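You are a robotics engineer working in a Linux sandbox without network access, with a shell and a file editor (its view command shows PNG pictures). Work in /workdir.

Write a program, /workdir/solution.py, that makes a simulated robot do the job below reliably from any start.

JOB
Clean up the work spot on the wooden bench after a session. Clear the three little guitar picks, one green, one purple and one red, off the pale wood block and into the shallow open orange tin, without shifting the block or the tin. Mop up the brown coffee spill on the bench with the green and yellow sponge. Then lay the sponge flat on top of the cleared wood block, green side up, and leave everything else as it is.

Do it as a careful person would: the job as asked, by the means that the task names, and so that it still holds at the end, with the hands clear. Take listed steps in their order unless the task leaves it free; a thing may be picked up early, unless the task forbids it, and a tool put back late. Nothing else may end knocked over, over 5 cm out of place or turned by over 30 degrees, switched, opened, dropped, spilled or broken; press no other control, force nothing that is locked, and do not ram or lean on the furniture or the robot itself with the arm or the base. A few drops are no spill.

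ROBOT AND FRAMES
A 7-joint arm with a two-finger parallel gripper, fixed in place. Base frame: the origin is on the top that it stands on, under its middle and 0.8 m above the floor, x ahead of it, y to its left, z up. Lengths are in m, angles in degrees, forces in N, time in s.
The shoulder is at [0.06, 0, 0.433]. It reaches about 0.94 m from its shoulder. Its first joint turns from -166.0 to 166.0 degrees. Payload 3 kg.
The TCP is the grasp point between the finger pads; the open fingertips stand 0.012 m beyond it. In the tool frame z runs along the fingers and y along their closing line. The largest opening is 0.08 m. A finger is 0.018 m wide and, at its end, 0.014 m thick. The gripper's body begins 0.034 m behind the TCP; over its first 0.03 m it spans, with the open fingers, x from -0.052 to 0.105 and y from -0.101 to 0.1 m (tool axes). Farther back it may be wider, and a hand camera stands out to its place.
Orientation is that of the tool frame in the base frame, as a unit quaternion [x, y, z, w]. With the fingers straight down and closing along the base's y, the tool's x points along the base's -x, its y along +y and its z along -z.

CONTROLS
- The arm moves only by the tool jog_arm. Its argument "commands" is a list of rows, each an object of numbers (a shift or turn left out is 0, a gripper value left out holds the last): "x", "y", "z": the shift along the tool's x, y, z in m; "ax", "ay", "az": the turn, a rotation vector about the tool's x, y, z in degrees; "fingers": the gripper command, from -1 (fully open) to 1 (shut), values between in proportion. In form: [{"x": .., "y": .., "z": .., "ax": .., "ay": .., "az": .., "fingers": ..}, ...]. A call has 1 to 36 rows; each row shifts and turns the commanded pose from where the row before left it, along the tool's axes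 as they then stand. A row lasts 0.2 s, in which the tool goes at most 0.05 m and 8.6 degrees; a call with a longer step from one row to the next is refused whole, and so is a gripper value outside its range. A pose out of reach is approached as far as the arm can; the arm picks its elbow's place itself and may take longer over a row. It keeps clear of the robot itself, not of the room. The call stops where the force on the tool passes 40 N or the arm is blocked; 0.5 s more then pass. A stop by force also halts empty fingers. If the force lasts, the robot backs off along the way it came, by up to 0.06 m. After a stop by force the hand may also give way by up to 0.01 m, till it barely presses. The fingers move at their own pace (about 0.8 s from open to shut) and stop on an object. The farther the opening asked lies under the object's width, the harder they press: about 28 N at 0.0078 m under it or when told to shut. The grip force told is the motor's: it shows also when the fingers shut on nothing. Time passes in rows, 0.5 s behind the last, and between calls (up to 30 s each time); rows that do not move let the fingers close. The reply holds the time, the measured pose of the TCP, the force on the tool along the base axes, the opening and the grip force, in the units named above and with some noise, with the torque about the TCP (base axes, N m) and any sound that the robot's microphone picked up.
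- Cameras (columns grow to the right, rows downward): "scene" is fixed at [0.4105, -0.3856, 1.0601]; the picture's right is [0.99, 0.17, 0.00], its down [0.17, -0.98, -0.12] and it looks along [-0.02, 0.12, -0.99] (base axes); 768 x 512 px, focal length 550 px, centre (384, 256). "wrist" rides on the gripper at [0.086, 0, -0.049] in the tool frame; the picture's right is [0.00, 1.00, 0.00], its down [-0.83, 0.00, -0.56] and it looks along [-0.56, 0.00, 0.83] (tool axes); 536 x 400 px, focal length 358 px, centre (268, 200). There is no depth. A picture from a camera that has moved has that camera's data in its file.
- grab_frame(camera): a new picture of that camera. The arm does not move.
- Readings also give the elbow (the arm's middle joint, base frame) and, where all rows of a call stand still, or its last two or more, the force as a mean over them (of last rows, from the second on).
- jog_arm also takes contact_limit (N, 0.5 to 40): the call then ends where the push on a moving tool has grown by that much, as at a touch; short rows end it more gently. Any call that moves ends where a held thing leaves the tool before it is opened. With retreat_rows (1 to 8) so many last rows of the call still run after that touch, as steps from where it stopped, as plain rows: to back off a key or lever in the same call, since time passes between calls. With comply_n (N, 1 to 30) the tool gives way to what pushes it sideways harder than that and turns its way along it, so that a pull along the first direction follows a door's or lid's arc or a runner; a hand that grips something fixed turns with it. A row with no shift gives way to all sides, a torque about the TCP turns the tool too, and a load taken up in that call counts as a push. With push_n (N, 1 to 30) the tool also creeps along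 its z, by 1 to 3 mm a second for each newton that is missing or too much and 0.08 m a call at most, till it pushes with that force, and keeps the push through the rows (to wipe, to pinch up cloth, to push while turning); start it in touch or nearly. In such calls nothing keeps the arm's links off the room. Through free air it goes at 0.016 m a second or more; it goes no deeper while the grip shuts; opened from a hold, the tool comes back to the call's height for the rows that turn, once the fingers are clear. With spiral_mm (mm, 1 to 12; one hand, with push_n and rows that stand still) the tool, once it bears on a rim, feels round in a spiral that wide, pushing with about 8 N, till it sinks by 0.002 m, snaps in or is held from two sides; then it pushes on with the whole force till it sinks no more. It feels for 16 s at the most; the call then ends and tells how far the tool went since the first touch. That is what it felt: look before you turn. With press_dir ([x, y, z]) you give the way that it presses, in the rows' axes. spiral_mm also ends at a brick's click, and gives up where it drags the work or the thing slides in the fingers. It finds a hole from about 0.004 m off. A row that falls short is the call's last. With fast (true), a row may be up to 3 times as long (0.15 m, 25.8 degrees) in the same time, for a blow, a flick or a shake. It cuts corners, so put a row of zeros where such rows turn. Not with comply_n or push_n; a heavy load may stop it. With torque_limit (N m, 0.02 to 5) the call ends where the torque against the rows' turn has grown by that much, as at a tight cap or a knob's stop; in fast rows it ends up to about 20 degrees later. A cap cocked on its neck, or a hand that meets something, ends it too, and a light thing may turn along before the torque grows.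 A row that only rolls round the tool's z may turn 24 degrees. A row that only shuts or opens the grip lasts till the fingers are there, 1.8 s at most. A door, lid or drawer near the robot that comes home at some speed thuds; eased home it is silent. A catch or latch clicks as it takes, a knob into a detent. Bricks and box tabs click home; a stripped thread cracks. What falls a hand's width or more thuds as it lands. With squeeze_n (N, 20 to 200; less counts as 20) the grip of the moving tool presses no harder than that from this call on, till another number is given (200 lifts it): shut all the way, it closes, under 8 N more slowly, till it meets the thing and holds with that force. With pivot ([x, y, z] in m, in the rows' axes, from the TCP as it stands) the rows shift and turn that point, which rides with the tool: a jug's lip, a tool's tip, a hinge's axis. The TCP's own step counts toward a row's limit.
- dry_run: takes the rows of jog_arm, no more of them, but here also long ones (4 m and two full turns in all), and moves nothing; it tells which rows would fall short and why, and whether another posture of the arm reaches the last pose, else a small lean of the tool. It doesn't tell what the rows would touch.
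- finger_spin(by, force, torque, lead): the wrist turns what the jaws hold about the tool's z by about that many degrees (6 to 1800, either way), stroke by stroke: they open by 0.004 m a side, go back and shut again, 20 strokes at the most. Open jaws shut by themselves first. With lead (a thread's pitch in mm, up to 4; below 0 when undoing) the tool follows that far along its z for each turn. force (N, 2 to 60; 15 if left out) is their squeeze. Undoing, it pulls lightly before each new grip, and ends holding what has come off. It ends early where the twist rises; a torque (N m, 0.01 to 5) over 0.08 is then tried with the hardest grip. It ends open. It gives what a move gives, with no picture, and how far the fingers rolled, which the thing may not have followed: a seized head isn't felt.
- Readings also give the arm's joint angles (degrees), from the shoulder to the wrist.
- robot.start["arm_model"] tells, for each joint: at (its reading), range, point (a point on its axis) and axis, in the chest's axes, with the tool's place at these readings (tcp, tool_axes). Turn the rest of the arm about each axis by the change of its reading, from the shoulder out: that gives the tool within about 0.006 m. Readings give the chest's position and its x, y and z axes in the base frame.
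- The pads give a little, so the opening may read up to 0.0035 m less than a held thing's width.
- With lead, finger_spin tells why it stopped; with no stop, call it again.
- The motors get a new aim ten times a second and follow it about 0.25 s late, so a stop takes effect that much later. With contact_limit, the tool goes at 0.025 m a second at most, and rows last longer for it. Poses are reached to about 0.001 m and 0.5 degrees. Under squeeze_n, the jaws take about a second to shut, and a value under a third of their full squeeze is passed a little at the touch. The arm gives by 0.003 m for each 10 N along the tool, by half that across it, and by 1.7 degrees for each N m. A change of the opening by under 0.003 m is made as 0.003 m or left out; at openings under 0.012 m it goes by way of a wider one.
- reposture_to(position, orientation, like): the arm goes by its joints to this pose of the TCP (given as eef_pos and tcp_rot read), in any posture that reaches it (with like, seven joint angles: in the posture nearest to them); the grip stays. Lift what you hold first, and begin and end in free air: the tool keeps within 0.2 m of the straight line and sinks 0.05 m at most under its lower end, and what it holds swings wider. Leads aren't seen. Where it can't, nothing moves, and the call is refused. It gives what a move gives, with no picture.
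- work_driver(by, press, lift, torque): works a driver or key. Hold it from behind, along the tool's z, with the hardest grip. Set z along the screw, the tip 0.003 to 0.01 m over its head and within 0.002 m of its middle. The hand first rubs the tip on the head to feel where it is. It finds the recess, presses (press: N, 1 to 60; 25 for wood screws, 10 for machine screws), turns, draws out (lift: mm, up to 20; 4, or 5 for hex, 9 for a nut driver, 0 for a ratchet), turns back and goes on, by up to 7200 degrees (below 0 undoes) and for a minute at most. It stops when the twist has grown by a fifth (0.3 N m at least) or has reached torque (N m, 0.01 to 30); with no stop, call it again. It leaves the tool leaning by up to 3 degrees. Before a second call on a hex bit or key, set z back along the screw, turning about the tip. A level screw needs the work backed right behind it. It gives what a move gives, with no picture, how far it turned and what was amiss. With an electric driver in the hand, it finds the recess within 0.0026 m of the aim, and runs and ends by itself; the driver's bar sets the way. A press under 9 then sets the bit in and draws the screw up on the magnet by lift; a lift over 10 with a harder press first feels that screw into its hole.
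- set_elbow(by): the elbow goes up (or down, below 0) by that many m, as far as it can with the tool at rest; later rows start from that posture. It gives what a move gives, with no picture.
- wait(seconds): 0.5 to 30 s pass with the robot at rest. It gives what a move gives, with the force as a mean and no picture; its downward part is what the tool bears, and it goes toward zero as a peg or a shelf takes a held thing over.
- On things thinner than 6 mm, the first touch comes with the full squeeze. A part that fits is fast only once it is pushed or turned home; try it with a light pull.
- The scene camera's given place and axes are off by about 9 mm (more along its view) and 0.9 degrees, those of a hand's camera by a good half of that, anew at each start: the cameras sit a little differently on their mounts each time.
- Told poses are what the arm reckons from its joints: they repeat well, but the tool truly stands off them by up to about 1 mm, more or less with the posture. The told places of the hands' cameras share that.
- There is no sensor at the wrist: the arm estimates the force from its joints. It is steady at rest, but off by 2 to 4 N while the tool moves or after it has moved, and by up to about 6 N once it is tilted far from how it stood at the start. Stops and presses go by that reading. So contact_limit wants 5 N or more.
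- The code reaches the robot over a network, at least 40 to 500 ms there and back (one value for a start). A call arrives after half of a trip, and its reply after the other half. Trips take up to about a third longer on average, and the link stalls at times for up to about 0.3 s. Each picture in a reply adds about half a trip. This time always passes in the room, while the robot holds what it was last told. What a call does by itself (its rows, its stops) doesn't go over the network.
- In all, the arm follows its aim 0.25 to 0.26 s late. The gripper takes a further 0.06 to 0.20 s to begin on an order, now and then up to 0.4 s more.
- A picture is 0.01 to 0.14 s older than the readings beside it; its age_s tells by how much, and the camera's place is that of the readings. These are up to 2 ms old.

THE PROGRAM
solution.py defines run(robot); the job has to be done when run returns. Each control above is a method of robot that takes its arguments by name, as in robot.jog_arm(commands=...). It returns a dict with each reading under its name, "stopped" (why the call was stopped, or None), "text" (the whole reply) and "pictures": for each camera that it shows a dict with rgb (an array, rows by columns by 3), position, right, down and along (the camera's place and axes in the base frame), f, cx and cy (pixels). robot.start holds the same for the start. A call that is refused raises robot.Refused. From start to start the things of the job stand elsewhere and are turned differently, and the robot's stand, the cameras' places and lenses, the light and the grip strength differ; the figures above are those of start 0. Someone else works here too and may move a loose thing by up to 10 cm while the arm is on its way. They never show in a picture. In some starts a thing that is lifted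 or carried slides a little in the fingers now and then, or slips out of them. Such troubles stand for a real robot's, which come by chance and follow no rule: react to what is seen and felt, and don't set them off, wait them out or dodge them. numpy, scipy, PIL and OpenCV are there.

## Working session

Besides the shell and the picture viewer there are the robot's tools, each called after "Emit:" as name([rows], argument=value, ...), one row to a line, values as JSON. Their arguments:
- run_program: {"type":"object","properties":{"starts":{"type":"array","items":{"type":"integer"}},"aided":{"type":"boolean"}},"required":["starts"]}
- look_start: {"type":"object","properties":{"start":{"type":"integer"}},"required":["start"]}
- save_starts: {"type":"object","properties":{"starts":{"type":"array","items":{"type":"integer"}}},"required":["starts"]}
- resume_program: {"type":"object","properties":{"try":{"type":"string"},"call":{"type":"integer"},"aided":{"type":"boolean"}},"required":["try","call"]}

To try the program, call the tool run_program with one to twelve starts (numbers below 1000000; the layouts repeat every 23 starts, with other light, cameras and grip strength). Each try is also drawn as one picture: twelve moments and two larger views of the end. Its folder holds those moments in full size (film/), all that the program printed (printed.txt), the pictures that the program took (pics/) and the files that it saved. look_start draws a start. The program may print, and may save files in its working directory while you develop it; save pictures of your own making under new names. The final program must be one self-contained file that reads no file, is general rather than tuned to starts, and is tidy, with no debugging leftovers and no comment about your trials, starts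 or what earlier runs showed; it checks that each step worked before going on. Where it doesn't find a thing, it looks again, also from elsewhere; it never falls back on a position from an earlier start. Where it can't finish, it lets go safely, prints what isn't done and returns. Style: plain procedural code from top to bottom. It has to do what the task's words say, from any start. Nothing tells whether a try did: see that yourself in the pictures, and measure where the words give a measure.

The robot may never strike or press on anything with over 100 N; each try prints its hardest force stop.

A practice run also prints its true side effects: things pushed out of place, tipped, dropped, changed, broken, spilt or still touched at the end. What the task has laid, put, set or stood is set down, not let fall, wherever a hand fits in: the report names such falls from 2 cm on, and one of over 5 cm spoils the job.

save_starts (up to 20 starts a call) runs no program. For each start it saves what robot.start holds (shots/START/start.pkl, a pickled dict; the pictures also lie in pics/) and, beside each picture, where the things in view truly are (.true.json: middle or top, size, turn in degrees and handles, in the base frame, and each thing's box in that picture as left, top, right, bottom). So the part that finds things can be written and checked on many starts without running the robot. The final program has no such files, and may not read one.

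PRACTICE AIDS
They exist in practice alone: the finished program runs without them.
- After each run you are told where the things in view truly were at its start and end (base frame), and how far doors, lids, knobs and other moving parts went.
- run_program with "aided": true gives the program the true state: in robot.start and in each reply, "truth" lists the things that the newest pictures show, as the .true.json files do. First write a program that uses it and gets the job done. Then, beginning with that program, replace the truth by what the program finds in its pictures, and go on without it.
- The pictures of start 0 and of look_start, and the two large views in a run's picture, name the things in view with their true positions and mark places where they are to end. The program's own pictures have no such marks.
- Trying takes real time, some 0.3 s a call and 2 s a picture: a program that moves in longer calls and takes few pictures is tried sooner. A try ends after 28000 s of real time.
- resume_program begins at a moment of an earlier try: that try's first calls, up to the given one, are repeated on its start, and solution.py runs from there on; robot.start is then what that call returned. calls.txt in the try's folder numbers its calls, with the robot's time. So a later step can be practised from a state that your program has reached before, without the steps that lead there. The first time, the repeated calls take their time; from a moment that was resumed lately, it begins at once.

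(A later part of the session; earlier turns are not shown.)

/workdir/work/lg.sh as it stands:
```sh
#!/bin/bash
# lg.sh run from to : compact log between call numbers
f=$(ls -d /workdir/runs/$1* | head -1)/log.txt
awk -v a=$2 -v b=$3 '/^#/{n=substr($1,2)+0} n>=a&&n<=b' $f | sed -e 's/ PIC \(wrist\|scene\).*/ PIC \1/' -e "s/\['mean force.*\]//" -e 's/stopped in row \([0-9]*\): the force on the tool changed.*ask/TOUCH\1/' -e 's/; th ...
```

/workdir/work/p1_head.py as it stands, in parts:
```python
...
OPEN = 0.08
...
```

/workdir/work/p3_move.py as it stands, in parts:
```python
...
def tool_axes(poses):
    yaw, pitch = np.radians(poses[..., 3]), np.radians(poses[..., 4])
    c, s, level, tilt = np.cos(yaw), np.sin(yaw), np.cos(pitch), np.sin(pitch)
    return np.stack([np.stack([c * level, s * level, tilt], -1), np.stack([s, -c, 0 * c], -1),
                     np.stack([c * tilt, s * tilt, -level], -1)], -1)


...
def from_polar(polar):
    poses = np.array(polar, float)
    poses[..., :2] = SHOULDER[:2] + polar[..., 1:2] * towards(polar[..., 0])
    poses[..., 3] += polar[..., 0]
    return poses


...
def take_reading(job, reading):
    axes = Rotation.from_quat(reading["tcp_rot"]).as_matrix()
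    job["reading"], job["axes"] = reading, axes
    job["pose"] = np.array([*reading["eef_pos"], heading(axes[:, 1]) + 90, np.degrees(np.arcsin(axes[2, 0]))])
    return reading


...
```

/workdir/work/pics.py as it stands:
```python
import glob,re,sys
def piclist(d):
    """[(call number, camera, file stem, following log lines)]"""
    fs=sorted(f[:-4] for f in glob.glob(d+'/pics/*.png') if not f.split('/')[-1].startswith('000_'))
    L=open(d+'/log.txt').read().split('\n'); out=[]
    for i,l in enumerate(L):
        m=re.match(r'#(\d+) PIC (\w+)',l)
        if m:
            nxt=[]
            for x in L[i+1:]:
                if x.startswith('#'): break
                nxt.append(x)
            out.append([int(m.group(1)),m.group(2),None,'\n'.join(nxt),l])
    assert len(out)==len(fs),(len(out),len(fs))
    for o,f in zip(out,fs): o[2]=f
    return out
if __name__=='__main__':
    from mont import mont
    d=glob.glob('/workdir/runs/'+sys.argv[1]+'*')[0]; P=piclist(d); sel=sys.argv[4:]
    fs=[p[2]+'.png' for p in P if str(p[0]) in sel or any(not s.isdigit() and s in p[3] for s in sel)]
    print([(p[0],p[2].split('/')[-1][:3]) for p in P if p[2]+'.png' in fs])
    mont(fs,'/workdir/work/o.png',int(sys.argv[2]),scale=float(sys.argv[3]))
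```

```bash
cd /workdir; work/lg.sh 012_start18 17 50 150; grep -E '^#(15|17|24|35|37|44) PIC' runs/012_start18/log.txt | cut -c1-330; cd work; python3 pics.py 012_start18 4 0.8 15 17 24 33 35 37 44 53 55 57
```

```text
#17 PIC wrist
  = loose_picks  -> [{yaw:252.1,z:0.045,mf:0.1685,colour:red,xy:[0.4111,0.1255]},{yaw:220.3,z:0.045,mf:0.2058,colour:green,xy:[0.356,0.1408]},{yaw:0.5
  = pinch red [[0.4135,0.1258,0.0573,319.143,0.0],0.02439,0.1707] skew 23
#18 1  t44.4 [0.4139,0.1263,0.1074] y-41 p-0 F [-0.4,-0.4,0.8] op 0.0318 g 0.0 q [142,-34,-138,149,-77,22,-64]   
#19 3  t45.8 [0.4138,0.1259,0.0643] y-41 p0 F [-0.8,0.7,-1.7] op 0.0318 g 0.1 q [137,-47,-136,144,-92,31,-56]   
#20 13  cont t48.6 [0.4135,0.1255,0.057] y-41 p0 F [1.2,-0.6,-0.6] op 0.0318 g 0.0 q [135,-51,-134,143,-95,34,-55] TOUCH11  
#21 1  t49.8 [0.4125,0.1255,0.0574] y-41 p0 F [1.2,-0.3,-0.6] op 0.0237 g 12.6 q [135,-51,-134,143,-96,34,-55]   
#22 2  t50.9 [0.4131,0.1256,0.087] y-41 p0 F [-0.4,0.4,0.3] op 0.0237 g 12.9 q [131,-46,-130,146,-90,34,-59]   
  = take_pick  -> True
>> put_pick
#23 17  t56.7 [0.1358,0.2881,0.1287] y20 p-0 F [0.4,-1.2,-1.2] op 0.0237 g 12.6 q [113,16,-20,163,71,6,-177]   
#24 PIC wrist
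  = see_tin  -> {xy:[0.108,0.2685],yaw:128.7,z:0,mf:1.422}
  = see_tin_contents  -> [1,arr(115,2)]
  = plan_release  -> [0.0993,0.2794,0.0205,443.6615,-12.0]
#25 11  t60.5 [0.0993,0.2809,0.0801] y83 p-12 F [0.0,-1.0,-1.3] op 0.0237 g 12.8 q [92,23,-4,162,21,7,-195]   
#26 1  t61.4 [0.0985,0.2794,0.0464] y84 p-12 F [0.7,-1.6,-1.5] op 0.0237 g 12.4 q [86,32,1,160,15,1,-193]   
#27 6  cont t63.3 [0.1002,0.2794,0.0208] y84 p-12 F [0.5,-1.0,-0.6] op 0.0237 g 13.2 q [83,38,1,157,7,-3,-187]   
#28 1  t64.5 [0.1002,0.2793,0.0205] y84 p-12 F [0.7,-0.5,-0.6] op 0.0314 g 0.1 q [83,38,1,157,7,-3,-187]   
#29 1  t65.4 [0.1003,0.2794,0.046] y84 p-12 F [-1.1,-0.6,-1.2] op 0.0314 g 0.0 q [83,32,0,160,6,0,-186]   
#30 2  t66.5 [0.0997,0.2789,0.0803] y84 p-12 F [0.5,-0.7,0.0] op 0.0314 g 0.2 q [86,23,-2,164,5,5,-185]   
#31 1  t67.8 [0.0997,0.2791,0.0803] y84 p-12 F [0.5,-0.7,0.1] op 0.0799 g 0.0 q [86,23,-2,163,5,6,-185]   
#32 5  t69.7 [0.1189,0.2923,0.1302] y65 p-0 F [-0.1,-1.0,0.5] op 0.0799 g 0.0 q [80,12,2,170,14,-2,-176]   
#33 PIC wrist
  = see_tin  -> {xy:[0.1075,0.2686],yaw:128.6,z:0,mf:1.446}
  = see_tin_contents  -> [2,arr(270,2)]
  = put_pick  -> None
#34 15  t74.0 [0.405,0.1322,0.1638] y7 p-0 F [-0.8,-0.8,-0.4] op 0.0799 g 0.0 q [60,11,-32,159,29,13,-187]   
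#35 PIC wrist
  = loose_picks  -> [{yaw:1.499,z:0.045,mf:0.1864,colour:purple,xy:[0.3815,0.1309]},{yaw:220,z:0.045,mf:0.2194,colour:green,xy:[0.3552,0.1411]}]
>> take_pick
  = pinch purple [[0.3816,0.1285,0.0573,358.499,0.0],0.02996,2.316] skew 87
  = pinch green [[0.3559,0.1388,0.0573,332.9948,0.0],0.02439,0.4102] skew 23
  = pinch green [[0.3559,0.1388,0.0573,332.9948,0.0],0.02439,0.4102] skew 23
#36 7  t77.6 [0.3563,0.1394,0.1069] y-27 p0 F [0.0,-1.5,-1.3] op 0.0799 g 0.1 q [48,22,-8,157,70,3,-182]   
#37 PIC wrist
  = loose_picks  -> [{yaw:360.5,z:0.045,mf:0.1554,colour:purple,xy:[0.3811,0.131]},{yaw:220.4,z:0.045,mf:0.1755,colour:green,xy:[0.355,0.1411]}]
  = pinch green [[0.3556,0.1387,0.0573,333.3954,0.0],0.02439,0.1774] skew 23
#38 1  t80.1 [0.356,0.1394,0.1071] y-27 p0 F [0.3,-1.2,-1.1] op 0.0314 g 0.1 q [48,22,-8,157,70,3,-182]   
#39 3  t81.4 [0.3557,0.1384,0.0641] y-27 p0 F [-0.9,-0.1,-0.2] op 0.0314 g 0.1 q [39,33,2,147,96,-1,-209]   
#40 12  cont t84.2 [0.3561,0.1389,0.0572] y-26 p0 F [-0.5,0.5,-0.5] op 0.0314 g 0.6 q [46,34,-4,146,98,2,-209] TOUCH10  
#41 1  t85.3 [0.3561,0.1388,0.0574] y-26 p0 F [-0.2,0.6,-1.3] op 0.0237 g 12.7 q [45,34,-4,146,97,2,-209]   
#42 2  t86.4 [0.3554,0.1384,0.087] y-26 p0 F [1.0,-1.9,-0.7] op 0.0237 g 12.6 q [47,27,-5,153,81,2,-193]   
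  = take_pick  -> True
>> put_pick
#43 10  t89.4 [0.133,0.2886,0.1312] y29 p0 F [1.5,-0.9,-0.1] op 0.0237 g 13.0 q [86,13,2,168,47,-1,-167]   
#44 PIC wrist
  = see_tin  -> {xy:[0.1082,0.2683],yaw:128.4,z:0,mf:1.394}
  = see_tin_contents  -> [1,arr(145,2)]
  = plan_release  -> [0.0995,0.2793,0.0205,443.4265,-12.0]
#45 9  t92.7 [0.0991,0.2799,0.0802] y83 p-12 F [-1.3,-0.9,-1.7] op 0.0237 g 12.8 q [89,23,-2,163,14,6,-191]   
#46 1  t93.6 [0.0999,0.2798,0.0462] y84 p-12 F [-1.4,-1.1,-0.9] op 0.0237 g 12.4 q [85,32,0,160,14,1,-192]   
#47 6  cont t95.5 [0.0987,0.2787,0.0205] y84 p-12 F [1.2,-0.6,-1.0] op 0.0237 g 13.2 q [84,38,2,157,13,-3,-191]   
#48 1  t96.7 [0.0988,0.2786,0.0205] y84 p-12 F [1.3,-0.5,-1.1] op 0.0326 g 0.0 q [84,38,2,157,13,-3,-191]   
#49 1  t97.6 [0.0988,0.2789,0.045] y83 p-12 F [0.9,-1.7,-2.4] op 0.0326 g 0.0 q [85,32,1,160,12,0,-190]   
#50 2  t98.7 [0.0987,0.2788,0.0805] y84 p-12 F [-0.2,-1.4,-1.2] op 0.0326 g 0.1 q [87,23,-2,163,11,5,-189]   
#15 PIC wrist [('guitar', [0.353, 0.143, 0.046], -140.0), ('orange', [0.108, 0.269, 0.01], 39.0), ('guitar', [0.382, 0.128, 0.046], 0.0), ('guitar', [0.408, 0.127, 0.046], -109.0), ('sponge', [0.61, 0.037, 0.016], None), ('wood b', [0.382, 0.13, 0.023], 0.0)]
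#17 PIC wrist [('guitar', [0.353, 0.143, 0.046], -140.0), ('orange', [0.108, 0.269, 0.01], 39.0), ('guitar', [0.382, 0.128, 0.046], 0.0), ('guitar', [0.408, 0.127, 0.046], -109.0), ('sponge', [0.61, 0.037, 0.016], None), ('wood b', [0.382, 0.13, 0.023], 0.0)]
#24 PIC wrist [('orange', [0.108, 0.269, 0.01], 39.0), ('guitar', [0.132, 0.285, 0.118], -49.0), ('sponge', [0.61, 0.037, 0.016], None)]
#35 PIC wrist [('guitar', [0.352, 0.143, 0.046], -140.0), ('orange', [0.108, 0.269, 0.01], 38.0), ('guitar', [0.381, 0.128, 0.046], 1.0), ('sponge', [0.61, 0.037, 0.016], None), ('wood b', [0.382, 0.13, 0.023], 0.0)]
#37 PIC wrist [('guitar', [0.352, 0.143, 0.046], -140.0), ('orange', [0.108, 0.269, 0.01], 38.0), ('guitar', [0.381, 0.128, 0.046], 1.0), ('sponge', [0.61, 0.037, 0.016], None), ('wood b', [0.382, 0.13, 0.023], 0.0)]
#44 PIC wrist [('guitar', [0.13, 0.29, 0.12], -84.0), ('orange', [0.108, 0.269, 0.01], 38.0), ('guitar', [0.102, 0.271, 0.005], 15.0), ('sponge', [0.61, 0.037, 0.016], None)]
[(15, '020'), (17, '023'), (24, '033'), (33, '044'), (35, '046'), (37, '049'), (44, '058'), (53, '069'), (55, '071'), (57, '074')]
```

View /workdir/work/o.png

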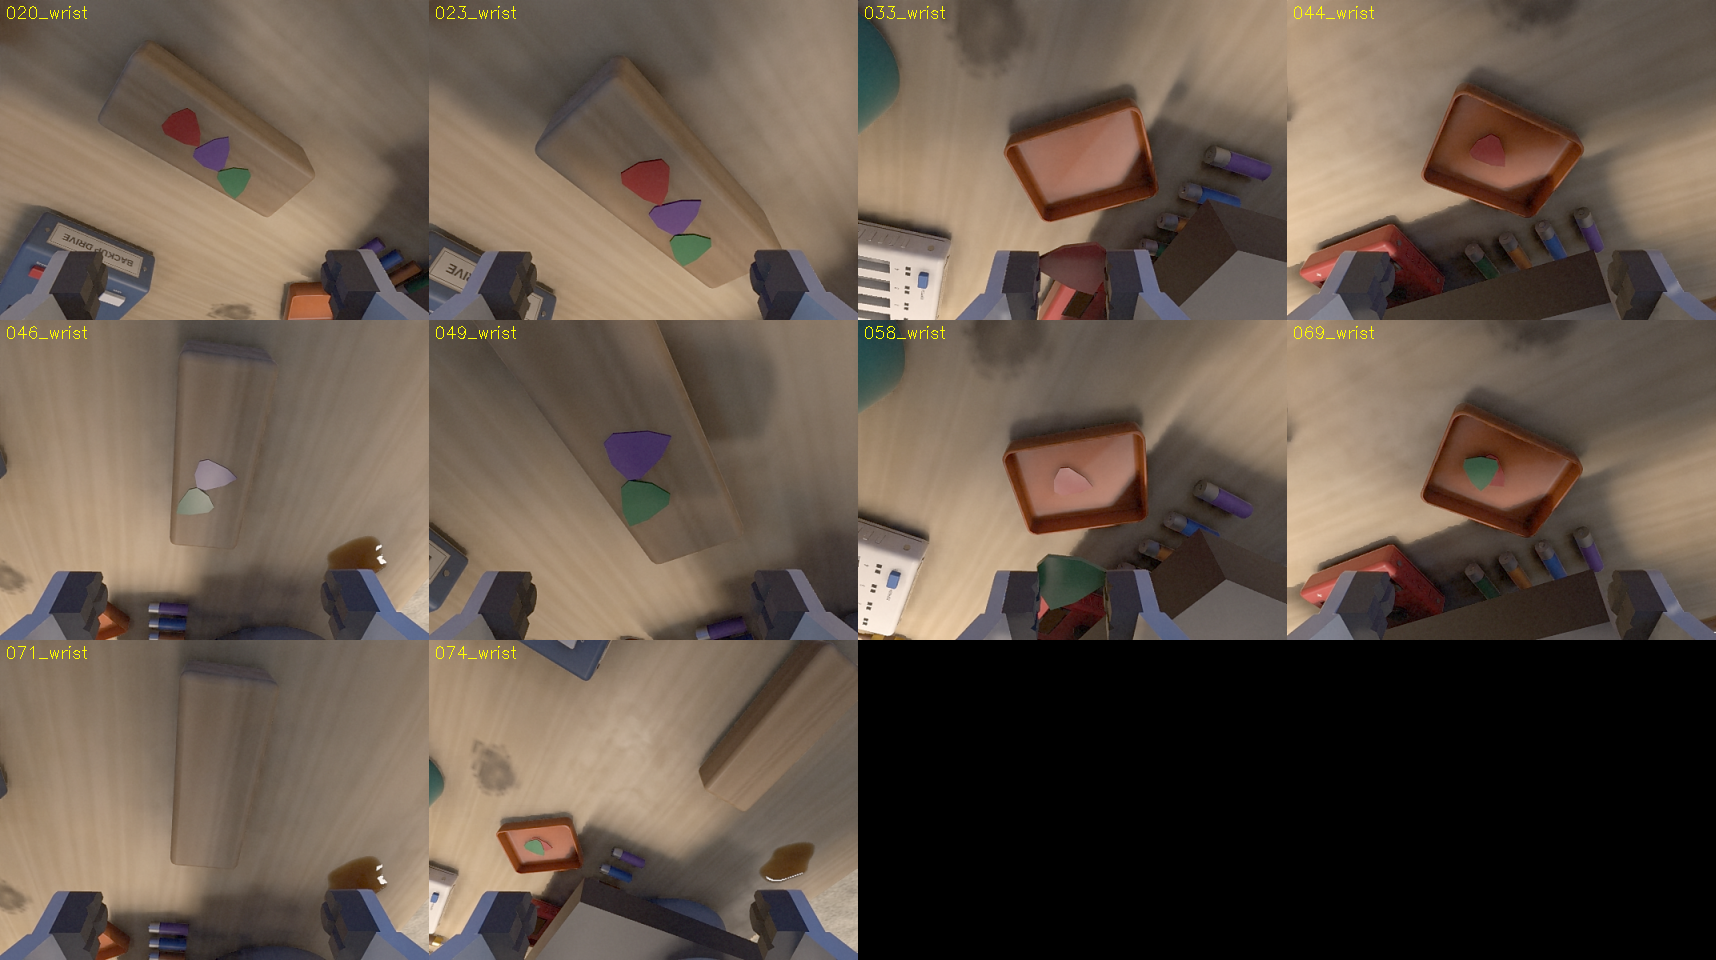

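```bash
cd /workdir; work/lg.sh 012_start18 1 16 120 | grep -v '  ='; ls runs/012_start18/film; work/lg.sh 012_start5 72 150 135 | grep -v -e 'PIC' | head -100
```

```text
#1 3  t2.5 [0.2131,0.3197,0.2802] y180 p0 F [0.3,-0.2,0.6] op 0.0799 g 0.1 q [61,-18,4,164,2,34,63]   
#2 7  t4.9 [0.3819,0.1521,0.2799] y206 p0 F [-0.6,-0.4,0.0] op 0.0799 g 0.0 q [46,-18,-23,163,-13,35,9]   
#3 3  t6.2 [0.3472,0.1356,0.206] y205 p-0 F [0.3,-0.3,0.0] op 0.0799 g 0.2 q [46,-8,-25,171,-12,17,8]   
#4 PIC wrist
#5 17  t11.5 [0.3755,0.1514,0.1642] y117 p0 F [-0.3,-0.9,-0.3] op 0.0799 g 0.0 q [29,7,-3,164,3,10,86]   
#6 PIC wrist
#7 19  t17.0 [0.3905,0.1362,0.1199] y212 p-0 F [-0.1,0.2,-1.0] op 0.0799 g 0.1 q [37,19,-6,159,35,3,-36]   
#8 PIC wrist
#9 19  t22.8 [0.3926,0.1146,0.1657] y-63 p-0 F [0.3,-1.8,-0.6] op 0.0799 g 0.1 q [71,11,-44,162,35,13,-124]   
#10 PIC wrist
#11 PIC scene
>> clear_picks
#12 14  t34.1 [0.1397,0.2884,0.1287] y5 p0 F [1.3,-0.4,0.0] op 0.0799 g 0.0 q [98,15,-7,164,64,2,-158]   
#13 PIC wrist
#14 14  t39.1 [0.3958,0.1124,0.1648] y-53 p-0 F [1.1,0.0,-0.7] op 0.0799 g 0.1 q [132,-16,-125,160,-49,17,-73]   
#15 PIC wrist
>> take_pick
#16 4  t42.1 [0.4137,0.1264,0.1069] y-41 p-0 F [-0.4,-0.1,0.4] op 0.0799 g 0.1 q [142,-34,-138,149,-77,22,-64]   
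00_0s.png
01_17s.png
02_34s.png
03_50s.png
04_70s.png
05_89s.png
06_118s.png
07_140s.png
08_157s.png
09_180s.png
10_209s.png
11_239s.png
#72 4  t124.6 [0.2705,0.2108,0.1308] y-10 p-0 F [-1.4,-3.6,0.5] op 0.08 g 0.1 q [11,15,17,164,-69,4,-74]   
  = see_tin  -> {xy:[0.2091,0.1793],yaw:120.5,z:0,mf:1.028}
  = see_tin_contents  -> [3,arr(353,2)]
  = put_pick  -> None
#74 10  t127.9 [0.3741,0.5416,0.1634] y6 p-0 F [-0.1,-3.2,-0.2] op 0.08 g 0.1 q [24,45,38,107,-40,43,-102]   
  = loose_picks  -> []
  = clear_picks  -> None
>> mop_spill
#76 10  t131.4 [0.3415,0.2354,0.1289] y-16 p1 F [0.1,-2.7,2.5] op 0.08 g 0.0 q [5,20,23,155,-54,10,-84]   
  = see_spill  -> {xy:[0.3135,0.2468],yaw:81.08,length:0.08097,z:0}
  = plan_wipe [arr(327,2),0] -> [arr(13,5),0.02919]
  = plan_wipe [arr(327,2),15] -> [arr(13,5),0.008309]
  = plan_wipe [arr(327,2),25] -> [arr(13,5),0.1958]
  = plan_wipe [arr(327,2),-12] -> [arr(13,5),0.02919]
>> take_sponge
#78 1  t136.9 [0.3412,0.2351,0.1287] y-16 p0 F [0.5,-2.8,2.4] op 0.08 g 0.0 q [5,20,23,155,-53,10,-84]   
#79 6  t138.8 [0.4403,0.3796,0.1291] y-13 p-0 F [-0.4,-2.2,1.2] op 0.08 g 0.0 q [9,37,32,125,-41,29,-94]   
  = see_sponge  -> {xy:[0.4145,0.3906],yaw:148.5,z:0,mf:0.7757}
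  = grasp {0:0.02919,15:1.258,25:2.279,-12:1.029} [[0.4145,0.3906,0.024,328.4936,0.0],0.1366]
#81 4  t140.8 [0.4144,0.39,0.094] y-32 p0 F [0.5,-2.0,0.5] op 0.08 g 0.1 q [19,39,24,126,-42,22,-71]   
  = see_sponge  -> {xy:[0.4141,0.3898],yaw:148.2,z:0,mf:0.7007}
#83 1  t142.1 [0.415,0.3915,0.0597] y-31 p-0 F [0.6,-2.1,2.0] op 0.08 g 0.0 q [21,44,21,122,-45,21,-69]   
#84 8  cont t144.4 [0.4149,0.3905,0.0239] y-31 p-0 F [0.1,-2.1,0.9] op 0.08 g 0.0 q [24,50,18,119,-47,18,-67]   
#85 1  t146.0 [0.4147,0.3901,0.0238] y-31 p-0 F [0.4,-1.5,2.0] op 0.042 g 6.7 q [24,50,18,119,-47,18,-67] stopped in row 1: the held th
#86 2  t147.1 [0.4146,0.3897,0.0585] y-31 p-0 F [-1.9,-1.9,0.7] op 0.0415 g 6.5 q [21,44,21,123,-45,20,-69] stopped in row 2: the held 
#87 1  t148.0 [0.4145,0.3899,0.0583] y-32 p-0 F [-1.9,-1.9,0.8] op 0.0415 g 6.6 q [21,44,21,123,-45,20,-69]   
  = take_sponge  -> None
  = plan_wipe [arr(327,2),0] -> [arr(13,5),0.01301]
>> wipe
#88 11  t151.9 [0.3146,0.2464,0.0563] y-30 p0 F [-0.8,-3.3,-0.4] op 0.0415 g 6.4 q [33,34,-3,146,-77,-1,-42]   
#89 11  cont t154.9 [0.3145,0.2467,0.0222] y-30 p0 F [-0.1,-1.3,2.6] op 0.0418 g 6.8 q [38,42,-7,137,-100,-5,-17] TOUCH11  
#90 36  push pres t162.8 [0.2995,0.2174,0.0181] y-30 p-1 F [-1.7,1.9,5.7] op 0.0418 g 6.4 q [27,43,1,138,-118,0,-4]   
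#91 5  push pres t164.4 [0.3146,0.2456,0.0178] y-30 p-0 F [5.1,-5.1,6.2] op 0.0418 g 7.2 q [41,44,-9,135,-104,-7,-12]   
#92 36  push pres t172.3 [0.2998,0.2181,0.0183] y-30 p-0 F [-1.7,2.7,5.2] op 0.0418 g 7.7 q [27,43,1,137,-118,0,-4]   
#93 5  push pres t174.0 [0.3142,0.2461,0.0178] y-30 p-0 F [3.1,-5.0,4.2] op 0.0418 g 7.1 q [42,44,-10,134,-105,-8,-10]   
#94 36  push pres t181.9 [0.3001,0.2186,0.017] y-30 p-0 F [-3.4,-0.7,6.0] op 0.0418 g 6.9 q [27,43,1,137,-119,0,-3]   
#95 5  push pres t183.5 [0.3147,0.2464,0.017] y-30 p0 F [2.3,-6.2,4.9] op 0.0418 g 7.1 q [41,44,-10,134,-106,-7,-10]   
#96 2  t184.6 [0.3127,0.2477,0.0538] y-30 p-0 F [-0.4,-1.9,-2.2] op 0.0418 g 7.4 q [60,42,-27,137,-104,-18,-5]   
  = wipe  -> None
#97 5  t186.3 [0.2643,0.2605,0.1703] y-16 p0 F [1.0,-1.3,-0.9] op 0.0418 g 6.7 q [91,28,-49,141,-133,-28,17]   
  = see_stain  -> []
#99 2  t187.9 [0.3156,0.2463,0.1691] y-23 p-0 F [-0.5,-2.4,0.8] op 0.0418 g 7.0 q [83,32,-50,136,-130,-33,16]   
  = see_stain  -> arr(143,2)
  = plan_wipe [arr(143,2),0] -> [arr(13,5),0.01155]
>> wipe
#101 5  t190.7 [0.2924,0.2547,0.0566] y-15 p0 F [-0.8,-1.6,-1.0] op 0.0418 g 6.8 q [56,39,-20,137,-114,-13,-10]   
#102 11  cont t193.7 [0.2909,0.2547,0.0219] y-15 p-0 F [1.2,-2.0,0.5] op 0.0418 g 7.2 q [44,43,-8,134,-115,-6,-13] TOUCH11  
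#103 30  push pres t200.4 [0.2913,0.2532,0.0178] y-15 p0 F [0.4,-4.3,4.6] op 0.0418 g 7.0 q [41,44,-6,135,-113,-4,-15]   
#104 30  push pres t207.0 [0.2916,0.2532,0.0169] y-15 p-0 F [-1.4,-6.8,7.4] op 0.0418 g 7.4 q [41,44,-6,135,-110,-4,-19]   
#105 30  push pres t213.8 [0.2919,0.2552,0.017] y-15 p-0 F [-2.5,-6.6,6.2] op 0.0418 g 7.2 q [39,44,-5,135,-110,-4,-19]   
#106 2  t214.9 [0.2922,0.2568,0.0528] y-15 p0 F [-1.1,-2.4,0.8] op 0.0418 g 7.2 q [57,39,-21,139,-102,-14,-22]   
  = wipe  -> None
#107 4  t216.4 [0.2639,0.2607,0.1709] y-16 p-0 F [1.3,-2.2,0.0] op 0.0415 g 6.8 q [93,29,-52,141,-130,-30,14]   
  = see_stain  -> []
#109 2  t217.9 [0.3158,0.2458,0.1706] y-24 p0 F [-1.9,-0.8,1.1] op 0.0415 g 6.4 q [86,33,-53,136,-128,-33,15]   
  = see_stain  -> arr(147,2)
  = plan_wipe [arr(147,2),0] -> [arr(13,5),0.01222]
>> wipe
#111 5  t220.8 [0.2918,0.2556,0.0548] y-15 p0 F [-1.3,-3.2,-1.0] op 0.0415 g 7.1 q [58,40,-22,138,-109,-14,-14]   
#112 11  cont t223.9 [0.2927,0.2549,0.0214] y-15 p-0 F [-0.6,-2.7,2.1] op 0.0418 g 7.4 q [42,43,-7,135,-112,-6,-17] TOUCH11  
#113 31  push pres t230.8 [0.2927,0.2519,0.017] y-15 p0 F [-1.2,-7.2,7.5] op 0.042 g 7.3 q [39,44,-5,135,-111,-4,-18]   
#114 31  push pres t237.6 [0.2926,0.2554,0.0167] y-15 p-0 F [-0.1,-8.8,7.7] op 0.042 g 7.4 q [40,44,-6,135,-109,-4,-20]   
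#115 31  push pres t244.5 [0.2927,0.2542,0.0174] y-15 p0 F [-0.5,-8.1,7.0] op 0.0418 g 8.0 q [39,43,-4,136,-111,-3,-19]   
#116 2  t245.6 [0.2925,0.2571,0.0539] y-15 p-0 F [-0.2,-2.2,-0.9] op 0.0418 g 7.0 q [58,40,-22,139,-102,-15,-23]   
  = wipe  -> None
#117 4  t247.1 [0.2642,0.2602,0.1694] y-16 p0 F [0.8,-1.1,-0.8] op 0.0415 g 7.1 q [95,30,-54,142,-128,-30,13]   
  = see_stain  -> []
#119 2  t248.6 [0.3166,0.2457,0.17] y-23 p-0 F [-0.6,-1.9,0.7] op 0.0415 g 6.5 q [84,32,-51,136,-129,-33,14]   
  = see_stain  -> arr(144,2)
  = plan_wipe [arr(144,2),0] -> [arr(13,5),0.0111]
>> wipe
#121 5  t251.4 [0.2903,0.2557,0.0556] y-15 p0 F [-0.1,-0.8,-1.1] op 0.0415 g 7.0 q [58,40,-21,137,-111,-14,-12]   
#122 11  cont t254.1 [0.2916,0.2545,0.0251] y-15 p0 F [-0.9,-3.2,2.9] op 0.0418 g 6.6 q [45,43,-9,135,-112,-7,-15] TOUCH10  
#123 32  push pres t261.3 [0.2915,0.2526,0.0184] y-15 p0 F [-1.4,-4.2,6.4] op 0.0418 g 6.8 q [40,43,-5,135,-112,-4,-17]   
#124 32  push pres t268.4 [0.2918,0.254,0.0173] y-15 p-0 F [0.4,-8.4,10.5] op 0.042 g 7.6 q [40,44,-6,135,-109,-4,-19]   
#125 32  push pres t275.4 [0.2916,0.2546,0.0179] y-15 p0 F [0.6,-6.0,6.6] op 0.0418 g 7.2 q [40,43,-5,136,-110,-4,-19]   
#126 2  t276.5 [0.2923,0.2566,0.0536] y-15 p-0 F [0.1,-2.5,-0.3] op 0.0415 g 6.8 q [59,40,-23,139,-102,-15,-22]   
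  = wipe  -> None
#127 4  t278.0 [0.2645,0.261,0.1698] y-16 p0 F [1.3,-2.4,-0.9] op 0.0415 g 6.5 q [95,30,-54,142,-127,-30,12]   
  = see_stain  -> []
#129 2  t279.5 [0.315,0.2458,0.1699] y-23 p-0 F [-2.6,-1.0,-0.5] op 0.0415 g 6.6 q [84,32,-51,136,-130,-32,16]   
  = see_stain  -> arr(160,2)
  = plan_wipe [arr(160,2),0] -> [arr(13,5),0.01186]
>> wipe
#131 5  t282.6 [0.2915,0.255,0.0559] y-15 p-0 F [-0.4,-1.9,-0.2] op 0.0415 g 6.8 q [56,39,-20,137,-112,-13,-12]   
#132 11  cont t285.6 [0.2913,0.2535,0.0214] y-15 p0 F [0.2,-2.0,2.6] op 0.0418 g 7.3 q [45,43,-9,135,-113,-6,-14] TOUCH11  
#133 31  push pres t292.5 [0.2918,0.2516,0.018] y-15 p-0 F [0.4,-7.6,7.5] op 0.0418 g 7.4 q [40,44,-6,135,-112,-4,-16]   
#134 31  push pres t299.3 [0.2918,0.2531,0.0176] y-15 p0 F [-1.7,-7.9,9.4] op 0.042 g 7.2 q [38,43,-4,135,-113,-3,-17]   
#135 31  push pres t306.2 [0.2914,0.2534,0.0176] y-15 p0 F [-0.6,-6.2,8.7] op 0.042 g 7.5 q [39,43,-4,136,-110,-3,-19]   
#136 2  t307.3 [0.2916,0.2565,0.0536] y-15 p-0 F [0.1,-0.6,0.2] op 0.0415 g 6.8 q [58,40,-22,139,-102,-15,-22]   
  = wipe  -> None
#137 4  t308.8 [0.2642,0.2602,0.1695] y-16 p0 F [0.2,-1.0,-0.1] op 0.0415 g 7.0 q [95,30,-54,141,-128,-30,13]   
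  = see_stain  -> []
#139 2  t310.3 [0.3157,0.2466,0.1703] y-24 p-0 F [-1.7,-1.7,0.3] op 0.0415 g 6.6 q [84,32,-51,136,-129,-33,15]   
  = see_stain  -> arr(165,2)
>> let_go
#141 8  t312.0 [0.3594,0.3052,0.1693] y-27 p0 F [1.0,-1.1,1.7] op 0.0415 g 6.7 q [57,33,-16,116,-164,-33,57]  SHORT ['out of reach,appr
#142 36  cont t317.3 [0.3892,0.3525,0.1022] y-29 p0 F [-0.7,-4.2,0.5] op 0.0415 g 6.7 q [56,48,-14,100,-161,-33,60]  SHORT ['out of rea
#143 12  cont t320.4 [0.3934,0.3594,0.0604] y-30 p0 F [0.5,-2.0,-0.5] op 0.0415 g 6.8 q [59,55,-19,96,-151,-32,53]   
#144 1  t321.6 [0.3939,0.3598,0.0608] y-30 p0 F [0.7,-2.1,-0.4] op 0.0795 g 0.1 q [59,55,-19,96,-151,-32,53]   
```

```bash
cd /workdir/work; python3 pics.py 012_start5 4 0.8 77 98 100 140; cp o.png o5.png
cat > exp_tail.py <<'EOF'

def run(robot):
    import time
    job = {"robot": robot, "opening": OPEN, "held": None}
    take_reading(job, robot.start)
    for polar in ([40,.35,.28,180,0],[20,.35,.2,180,0],[20,.35,.16,90,0],[20,.35,.13,300,0],[60,.3,.15,360,0],[20,.35,.16,290,0],[0,.6,.16,180,0],[-10,.8,.16,330,0],[-10,.8,.1,350,40],[-10,.75,.1,300,40],[-20,.3,.15,180,25],[-20,.3,.15,240,15],[-20,.301,.15,240,15]):
        polar=np.array(polar,float); pose=from_polar(polar); t=job['reading']['time']; t0=time.time()
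        try:
            r=robot.reposture_to(position=[float(x) for x in pose[:3]], orientation=[float(x) for x in Rotation.from_matrix(tool_axes(pose)).as_quat()], like=[float(polar[0]),20.,0.,140.,0.,10.,float(180-polar[3])])
        except robot.Refused as e:
            print('refused',e); continue
        take_reading(job,r)
        print(np.round((job['pose']-pose)[:3]*1000,1), '%.1fs %.1f'%(r['time']-t,time.time()-t0), [round(q) for q in r['joint angles']], r['stopped'],[l for l in r['text'].split('\n') if not l.startswith(('time','eef_pos','tcp_rot','force','ft_t','opening','gripper_f','joint','elbow','chest','stop'))])
EOF
cat p1_head.py p2_see.py p3_move.py exp_tail.py > ../solution.py
```

```text
[(77, '097'), (98, '124'), (100, '126'), (140, '175')]
```

View /workdir/work/o5.png

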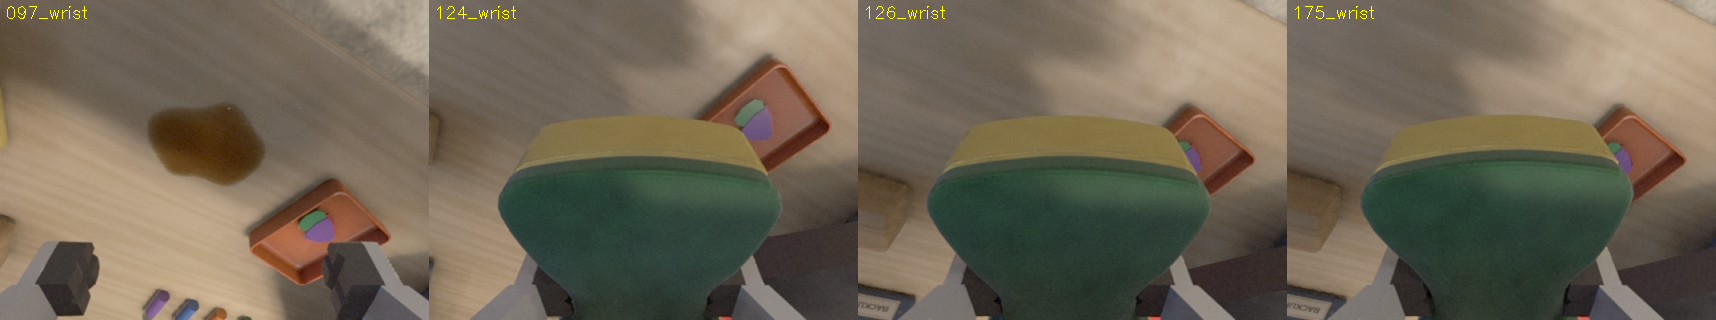

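Emit:
run_program(starts=[18], aided=true)

```text
start 18: the program ran to its end; ended at 35 s after 13 calls; force stops 0; side effects: none; picture: runs/013_start18/film.png
truly, at the start (base frame, m): guitar pick middle [0.353, 0.143, 0.046], turned -140.0 degrees; orange pick tin middle [0.108, 0.269, 0.01], turned 39.0 degrees; guitar pick middle [0.382, 0.128, 0.046], turned 0.0 degrees; guitar pick middle [0.408, 0.127, 0.046], turned -109.0 degrees; sponge middle [0.61, 0.037, 0.016]; wood block middle [0.382, 0.13, 0.023], turned 0.0 degrees; backup drive copy key middle [0.365, 0.332, 0.053], slid to -0.0 (shut 0.0, open 0.002); mug middle [0.14, 0.45, 0.048], turned 40.0 degrees; backup drive middle [0.4, 0.39, 0.025], turned 0.0 degrees; backup drive erase key middle [0.435, 0.332, 0.053], slid to -0.0 (shut 0.0, open 0.002); backup drive plug middle [0.47, 0.629, 0.15], turned 0.0 degrees; backup drive cord middle [0.442, 0.573, 0.034]; rechargeable cell middle [0.145, 0.161, 0.006], turned 0.0 degrees; cell charger refresh key middle [-0.04, 0.366, 0.033], slid to -0.0 (shut 0.0, open 0.002); cell charger middle [-0.08, 0.41, 0.015], turned 0.0 degrees; cell tester middle [-0.058, 0.2, 0.014], turned 0.0 degrees
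truly, at the end (base frame, m): guitar pick middle [0.353, 0.143, 0.046], turned -140.0 degrees; orange pick tin middle [0.108, 0.269, 0.01], turned 39.0 degrees; guitar pick middle [0.382, 0.128, 0.046], turned 0.0 degrees; guitar pick middle [0.408, 0.127, 0.046], turned -109.0 degrees; sponge middle [0.61, 0.037, 0.016]; wood block middle [0.382, 0.13, 0.023], turned 0.0 degrees; rechargeable cell middle [0.145, 0.161, 0.006], turned 0.0 degrees; egg shaker middle [0.572, 0.15, 0.02], turned 30.0 degrees; backup drive copy key middle [0.365, 0.332, 0.053], slid to -0.0 (shut 0.0, open 0.002)
truly, parts that move: backup drive copy key slides from 0 (shut) to 2 (open) mm: -0 at the start, -0 to -0 on the way, -0 at the end; backup drive erase key slides from 0 (shut) to 2 (open) mm: -0 at the start, -0 to -0 on the way, -0 at the end; cell charger refresh key slides from 0 (shut) to 2 (open) mm: -0 at the start, -0 to -0 on the way, -0 at the end; metronome tempo weight slides from 0 (shut) to 75 (open) mm: 40 at the start, 40 to 40 on the way, 40 at the end; metronome pendulum turns from -32 (shut) to 32 (open) degrees: -0 at the start, -0 to -0 on the way, -0 at the end; metronome release switch turns from -7 (shut) to 7 (open) degrees: -7 at the start, -7 to -7 on the way, -7 at the end; metronome winding key turns from 0 (shut) to 360 (open) degrees: 0 at the start, 0 to 0 on the way, 0 at the end
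[ 0.5 -0.1  0.1] 2.4s 4.3 [40, -18, 0, 164, 0, 34, 0] None []
[ 0.1  0.2 -0.4] 1.5s 2.3 [22, -2, -2, 165, 0, 17, 0] None []
[ 0.1 -0.1 -0.4] 2.7s 3.8 [40, 8, -16, 164, 15, 8, 80] None []
[ 0.1 -0.   0.2] 5.2s 6.8 [11, 15, 4, 162, -20, 3, -106] None []
[-0.  -0.   0.1] 2.2s 3.5 [40, 7, 12, 170, -28, 3, -161] None []
[ 0.6 -0.7  0.3] 2.4s 2.9 [-4, 8, 19, 164, -17, 9, -98] None []
[-0.1 -0.4 -0.2] 3.2s 3.7 [3, 33, -3, 116, 3, 31, -3] None []
[ 0.1 -0.2  0. ] 4.4s 5.8 [-10, 74, 1, 40, -1, 67, -150] None []
[0.7 0.1 0.5] 2.6s 3.8 [-1, 68, -13, 80, -10, -5, -152] None []
[0.1 0.5 0. ] 2.3s 3.1 [27, 72, -42, 83, -1, 26, -96] None []
[-0.3  0.2 -0.2] 3.2s 3.9 [-20, 10, 0, 156, 0, 38, 0] None []
[-0.3  0.2 -0.2] 1.7s 2.4 [7, 7, -26, 166, -32, 19, -28] None []
[-0.3  0.5 -0.5] 0.9s 1.1 [7, 7, -26, 165, -31, 19, -28] None []
```

```bash
cd /workdir/work; grep -n loose_picks ../runs/012_start18/log.txt | sed -n '7,22p' | cut -c1-140; ./lg.sh 012_start18 108 125 150
cat > exp_tail.py <<'EOF'

def run(robot):
    def pic(tag):
        r=robot.grab_frame(camera='wrist'); print(tag,[(t['centre'],t.get('yaw')) for t in r['truth'] if t['name']=='guitar pick'])
    pic('touch')
    r=robot.jog_arm(commands=[{"fingers": float(1 - 2 * 0.021 / OPEN)}]); print(r['opening'],r['gripper_force'])
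    pic('shut')
    robot.jog_arm(commands=[{"z":-0.015}]*2)
    pic('lifted')
EOF
cat p1_head.py p2_see.py p3_move.py exp_tail.py > ../solution.py
```

```text
113:  = loose_picks  -> [] (0.1s)
115:  = loose_picks  -> [{yaw:38.42,z:0,misfit:0.3788,colour:purple,xy:[0.5441,0.0738]},{yaw:258.8,z:0,misfit:1.042,colour:green,xy:[0.6719,
118:  = loose_picks  -> [{yaw:37.59,z:0,misfit:0.2283,colour:purple,xy:[0.544,0.0708]}] (0.2s)
125:  = loose_picks  -> [] (0.2s)
130:  = loose_picks  -> [] (0.4s)
134:  = loose_picks  -> [] (0.3s)
136:  = loose_picks  -> [{yaw:38.41,z:0,misfit:0.4133,colour:purple,xy:[0.5443,0.0738]},{yaw:239.9,z:0,misfit:1.054,colour:red,xy:[0.6457,0.
139:  = loose_picks  -> [] (0.6s)
142:  = loose_picks  -> [] (0.4s)
145:  = loose_picks  -> [{yaw:37.09,z:0,misfit:0.1712,colour:purple,xy:[0.5435,0.071]}] (0.2s)
152:  = loose_picks  -> [{yaw:285.9,z:0,misfit:0.6821,colour:purple,xy:[0.5438,0.0717]}] (0.3s)
156:  = loose_picks  -> [{yaw:36.98,z:0,misfit:0.1763,colour:purple,xy:[0.5446,0.0705]}] (0.4s)
160:  = loose_picks  -> [{yaw:286.2,z:0,misfit:0.6776,colour:purple,xy:[0.5437,0.0717]}] (0.4s)
164:  = loose_picks  -> [{yaw:37.26,z:0,misfit:0.1581,colour:purple,xy:[0.5449,0.0704]}] (0.3s)
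169:  = loose_picks  -> [] (0.6s)
173:  = loose_picks  -> [] (0.2s)
#108 PIC wrist
  = loose_picks  -> []
#109 PIC scene
  = loose_picks  -> [{yaw:35.26,z:0,mf:0.4614,colour:purple,xy:[0.5441,0.0738]},{yaw:337.1,z:0,mf:1.028,colour:green,xy:[0.3426,0.3259]},{yaw:65.38,z:
#110 21  t205.1 [0.5484,0.0345,0.1485] y-83 p0 F [1.4,0.5,0.0] op 0.0799 g 0.0 q [-117,-40,127,133,61,36,-134]   
#111 PIC wrist
  = loose_picks  -> [{yaw:38.02,z:0,mf:0.2326,colour:purple,xy:[0.5444,0.07]}]
  = search_picks  -> [{yaw:38.02,z:0,mf:0.2326,colour:purple,xy:[0.5444,0.07]}]
>> take_pick
  = pinch purple [[0.5439,0.0723,0.0123,331.0236,0.0],0.02439,0.4809] skew 23
  = pinch purple [[0.5439,0.0723,0.0123,331.0236,0.0],0.02439,0.4809] skew 23
#112 10  t208.9 [0.5443,0.0724,0.0628] y-29 p-0 F [0.3,-0.7,-0.2] op 0.0799 g 0.1 q [-129,-47,146,127,66,27,-188]   
#113 PIC wrist
  = loose_picks  -> [{yaw:37.62,z:0,mf:0.5253,colour:purple,xy:[0.5444,0.0699]}]
  = pinch purple [[0.5439,0.0723,0.0123,330.6186,0.0],0.02439,0.5273] skew 23
#114 1  t211.2 [0.5441,0.0725,0.063] y-29 p-0 F [0.2,-0.8,-0.2] op 0.0314 g 0.0 q [-129,-47,146,127,66,27,-188]   
#115 3  t212.7 [0.5439,0.0729,0.0196] y-30 p0 F [0.2,-1.4,-0.9] op 0.0314 g 0.0 q [-130,-54,149,123,74,26,-193]   
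#116 13  cont t215.6 [0.5431,0.0717,0.0122] y-30 p0 F [-0.1,-1.5,0.5] op 0.0314 g 0.2 q [-131,-55,150,122,75,26,-193] TOUCH11  
#117 1  t216.8 [0.5431,0.0717,0.0122] y-29 p0 F [0.4,-1.6,0.5] op 0.0237 g 12.5 q [-131,-55,150,122,75,26,-194]   
#118 2  t217.9 [0.5433,0.0719,0.0423] y-29 p0 F [0.4,0.1,-0.8] op 0.0237 g 12.2 q [-128,-51,146,125,72,27,-192]   
  = take_pick  -> True
>> put_pick
#119 24  t224.1 [0.1293,0.2933,0.1306] y42 p-0 F [0.2,-1.6,0.2] op 0.0237 g 11.9 q [-60,-16,154,163,71,8,-198]   
#120 PIC wrist
  = see_tin  -> {xy:[0.108,0.2678],yaw:128.2,z:0,mf:1.415}
  = see_tin_contents  -> [2,arr(283,2)]
>> let_go
#121 24  t231.7 [0.5433,0.0714,0.0429] y-30 p0 F [0.1,0.6,-0.6] op 0.0237 g 12.4 q [-16,44,16,128,-50,14,-105]   
#122 10  cont t234.6 [0.5444,0.0717,0.0128] y-29 p-0 F [-0.3,-1.7,0.8] op 0.0237 g 12.3 q [-13,48,14,124,-52,13,-104] TOUCH10  
#123 1  t235.9 [0.5441,0.0726,0.0125] y-29 p-0 F [1.4,-1.7,-0.6] op 0.0607 g 0.1 q [-13,48,14,125,-52,13,-104]   
#124 2  t237.0 [0.5433,0.0729,0.0597] y-29 p-0 F [-0.7,-1.1,-1.0] op 0.0607 g 0.1 q [-18,41,19,130,-48,16,-107]   
#125 6  t238.9 [0.5437,0.0725,0.1997] y-30 p-0 F [-1.0,-0.4,-0.9] op 0.0607 g 0.2 q [-35,20,40,138,-28,29,-122]   
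  = let_go  -> None
```

Emit:
resume_program(try="012_start18", call=40, aided=true)

```text
start 18: the program ran to its end; ended at 88 s after 5 calls; force stops 0; side effects: pick is still touched; picture: runs/014_start18/film.png
truly, at the start (base frame, m): guitar pick middle [0.353, 0.143, 0.046], turned -140.0 degrees; orange pick tin middle [0.108, 0.269, 0.01], turned 39.0 degrees; guitar pick middle [0.382, 0.128, 0.046], turned 0.0 degrees; guitar pick middle [0.408, 0.127, 0.046], turned -109.0 degrees; sponge middle [0.61, 0.037, 0.016]; wood block middle [0.382, 0.13, 0.023], turned 0.0 degrees; backup drive copy key middle [0.365, 0.332, 0.053], slid to -0.0 (shut 0.0, open 0.002); mug middle [0.14, 0.45, 0.048], turned 40.0 degrees; backup drive middle [0.4, 0.39, 0.025], turned 0.0 degrees; backup drive erase key middle [0.435, 0.332, 0.053], slid to -0.0 (shut 0.0, open 0.002); backup drive plug middle [0.47, 0.629, 0.15], turned 0.0 degrees; backup drive cord middle [0.442, 0.573, 0.034]; rechargeable cell middle [0.145, 0.161, 0.006], turned 0.0 degrees; cell charger refresh key middle [-0.04, 0.366, 0.033], slid to -0.0 (shut 0.0, open 0.002); cell charger middle [-0.08, 0.41, 0.015], turned 0.0 degrees; cell tester middle [-0.058, 0.2, 0.014], turned 0.0 degrees
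truly, at the end (base frame, m): guitar pick middle [0.352, 0.144, 0.075], turned -139.0 degrees; guitar pick middle [0.381, 0.128, 0.046], turned 1.0 degrees; sponge middle [0.61, 0.037, 0.016]; wood block middle [0.381, 0.13, 0.023], turned 0.0 degrees; backup drive erase key middle [0.435, 0.332, 0.053], slid to -0.0 (shut 0.0, open 0.002); egg shaker middle [0.572, 0.15, 0.02], turned 30.0 degrees; backup drive middle [0.4, 0.39, 0.025], turned 0.0 degrees; metronome release switch middle [0.662, 0.229, 0.036], turned to -7.0 degrees (shut -7.0, open 7.0); metronome tempo weight middle [0.662, 0.255, 0.14], slid to 0.04 (shut 0.0, open 0.075); metronome pendulum middle [0.662, 0.26, 0.047], turned to -0.0 degrees (shut -32.0, open 32.0); metronome middle [0.662, 0.293, 0.11], turned 0.0 degrees; mug middle [0.14, 0.45, 0.048], turned 40.0 degrees; metronome winding key middle [0.735, 0.312, 0.04], turned to 0.0 degrees (shut 0.0, open 360.0)
truly, parts that move: backup drive copy key slides from 0 (shut) to 2 (open) mm: -0 at the start, -0 to -0 on the way, -0 at the end; backup drive erase key slides from 0 (shut) to 2 (open) mm: -0 at the start, -0 to -0 on the way, -0 at the end; cell charger refresh key slides from 0 (shut) to 2 (open) mm: -0 at the start, -0 to -0 on the way, -0 at the end; metronome tempo weight slides from 0 (shut) to 75 (open) mm: 40 at the start, 40 to 40 on the way, 40 at the end; metronome release switch turns from -7 (shut) to 7 (open) degrees: -7 at the start, -7 to -7 on the way, -7 at the end; metronome pendulum turns from -32 (shut) to 32 (open) degrees: -0 at the start, -0 to -0 on the way, -0 at the end; metronome winding key turns from 0 (shut) to 360 (open) degrees: 0 at the start, 0 to 0 on the way, 0 at the end
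touch [([0.352, 0.143, 0.046], -140.0), ([0.381, 0.128, 0.046], 1.0), ([0.102, 0.271, 0.005], 15.0)]
0.0237 11.9
shut [([0.352, 0.144, 0.046], -139.0), ([0.381, 0.128, 0.046], 1.0), ([0.102, 0.271, 0.005], 15.0)]
lifted [([0.352, 0.144, 0.075], -139.0), ([0.381, 0.128, 0.046], 1.0), ([0.102, 0.271, 0.005], 15.0)]
```

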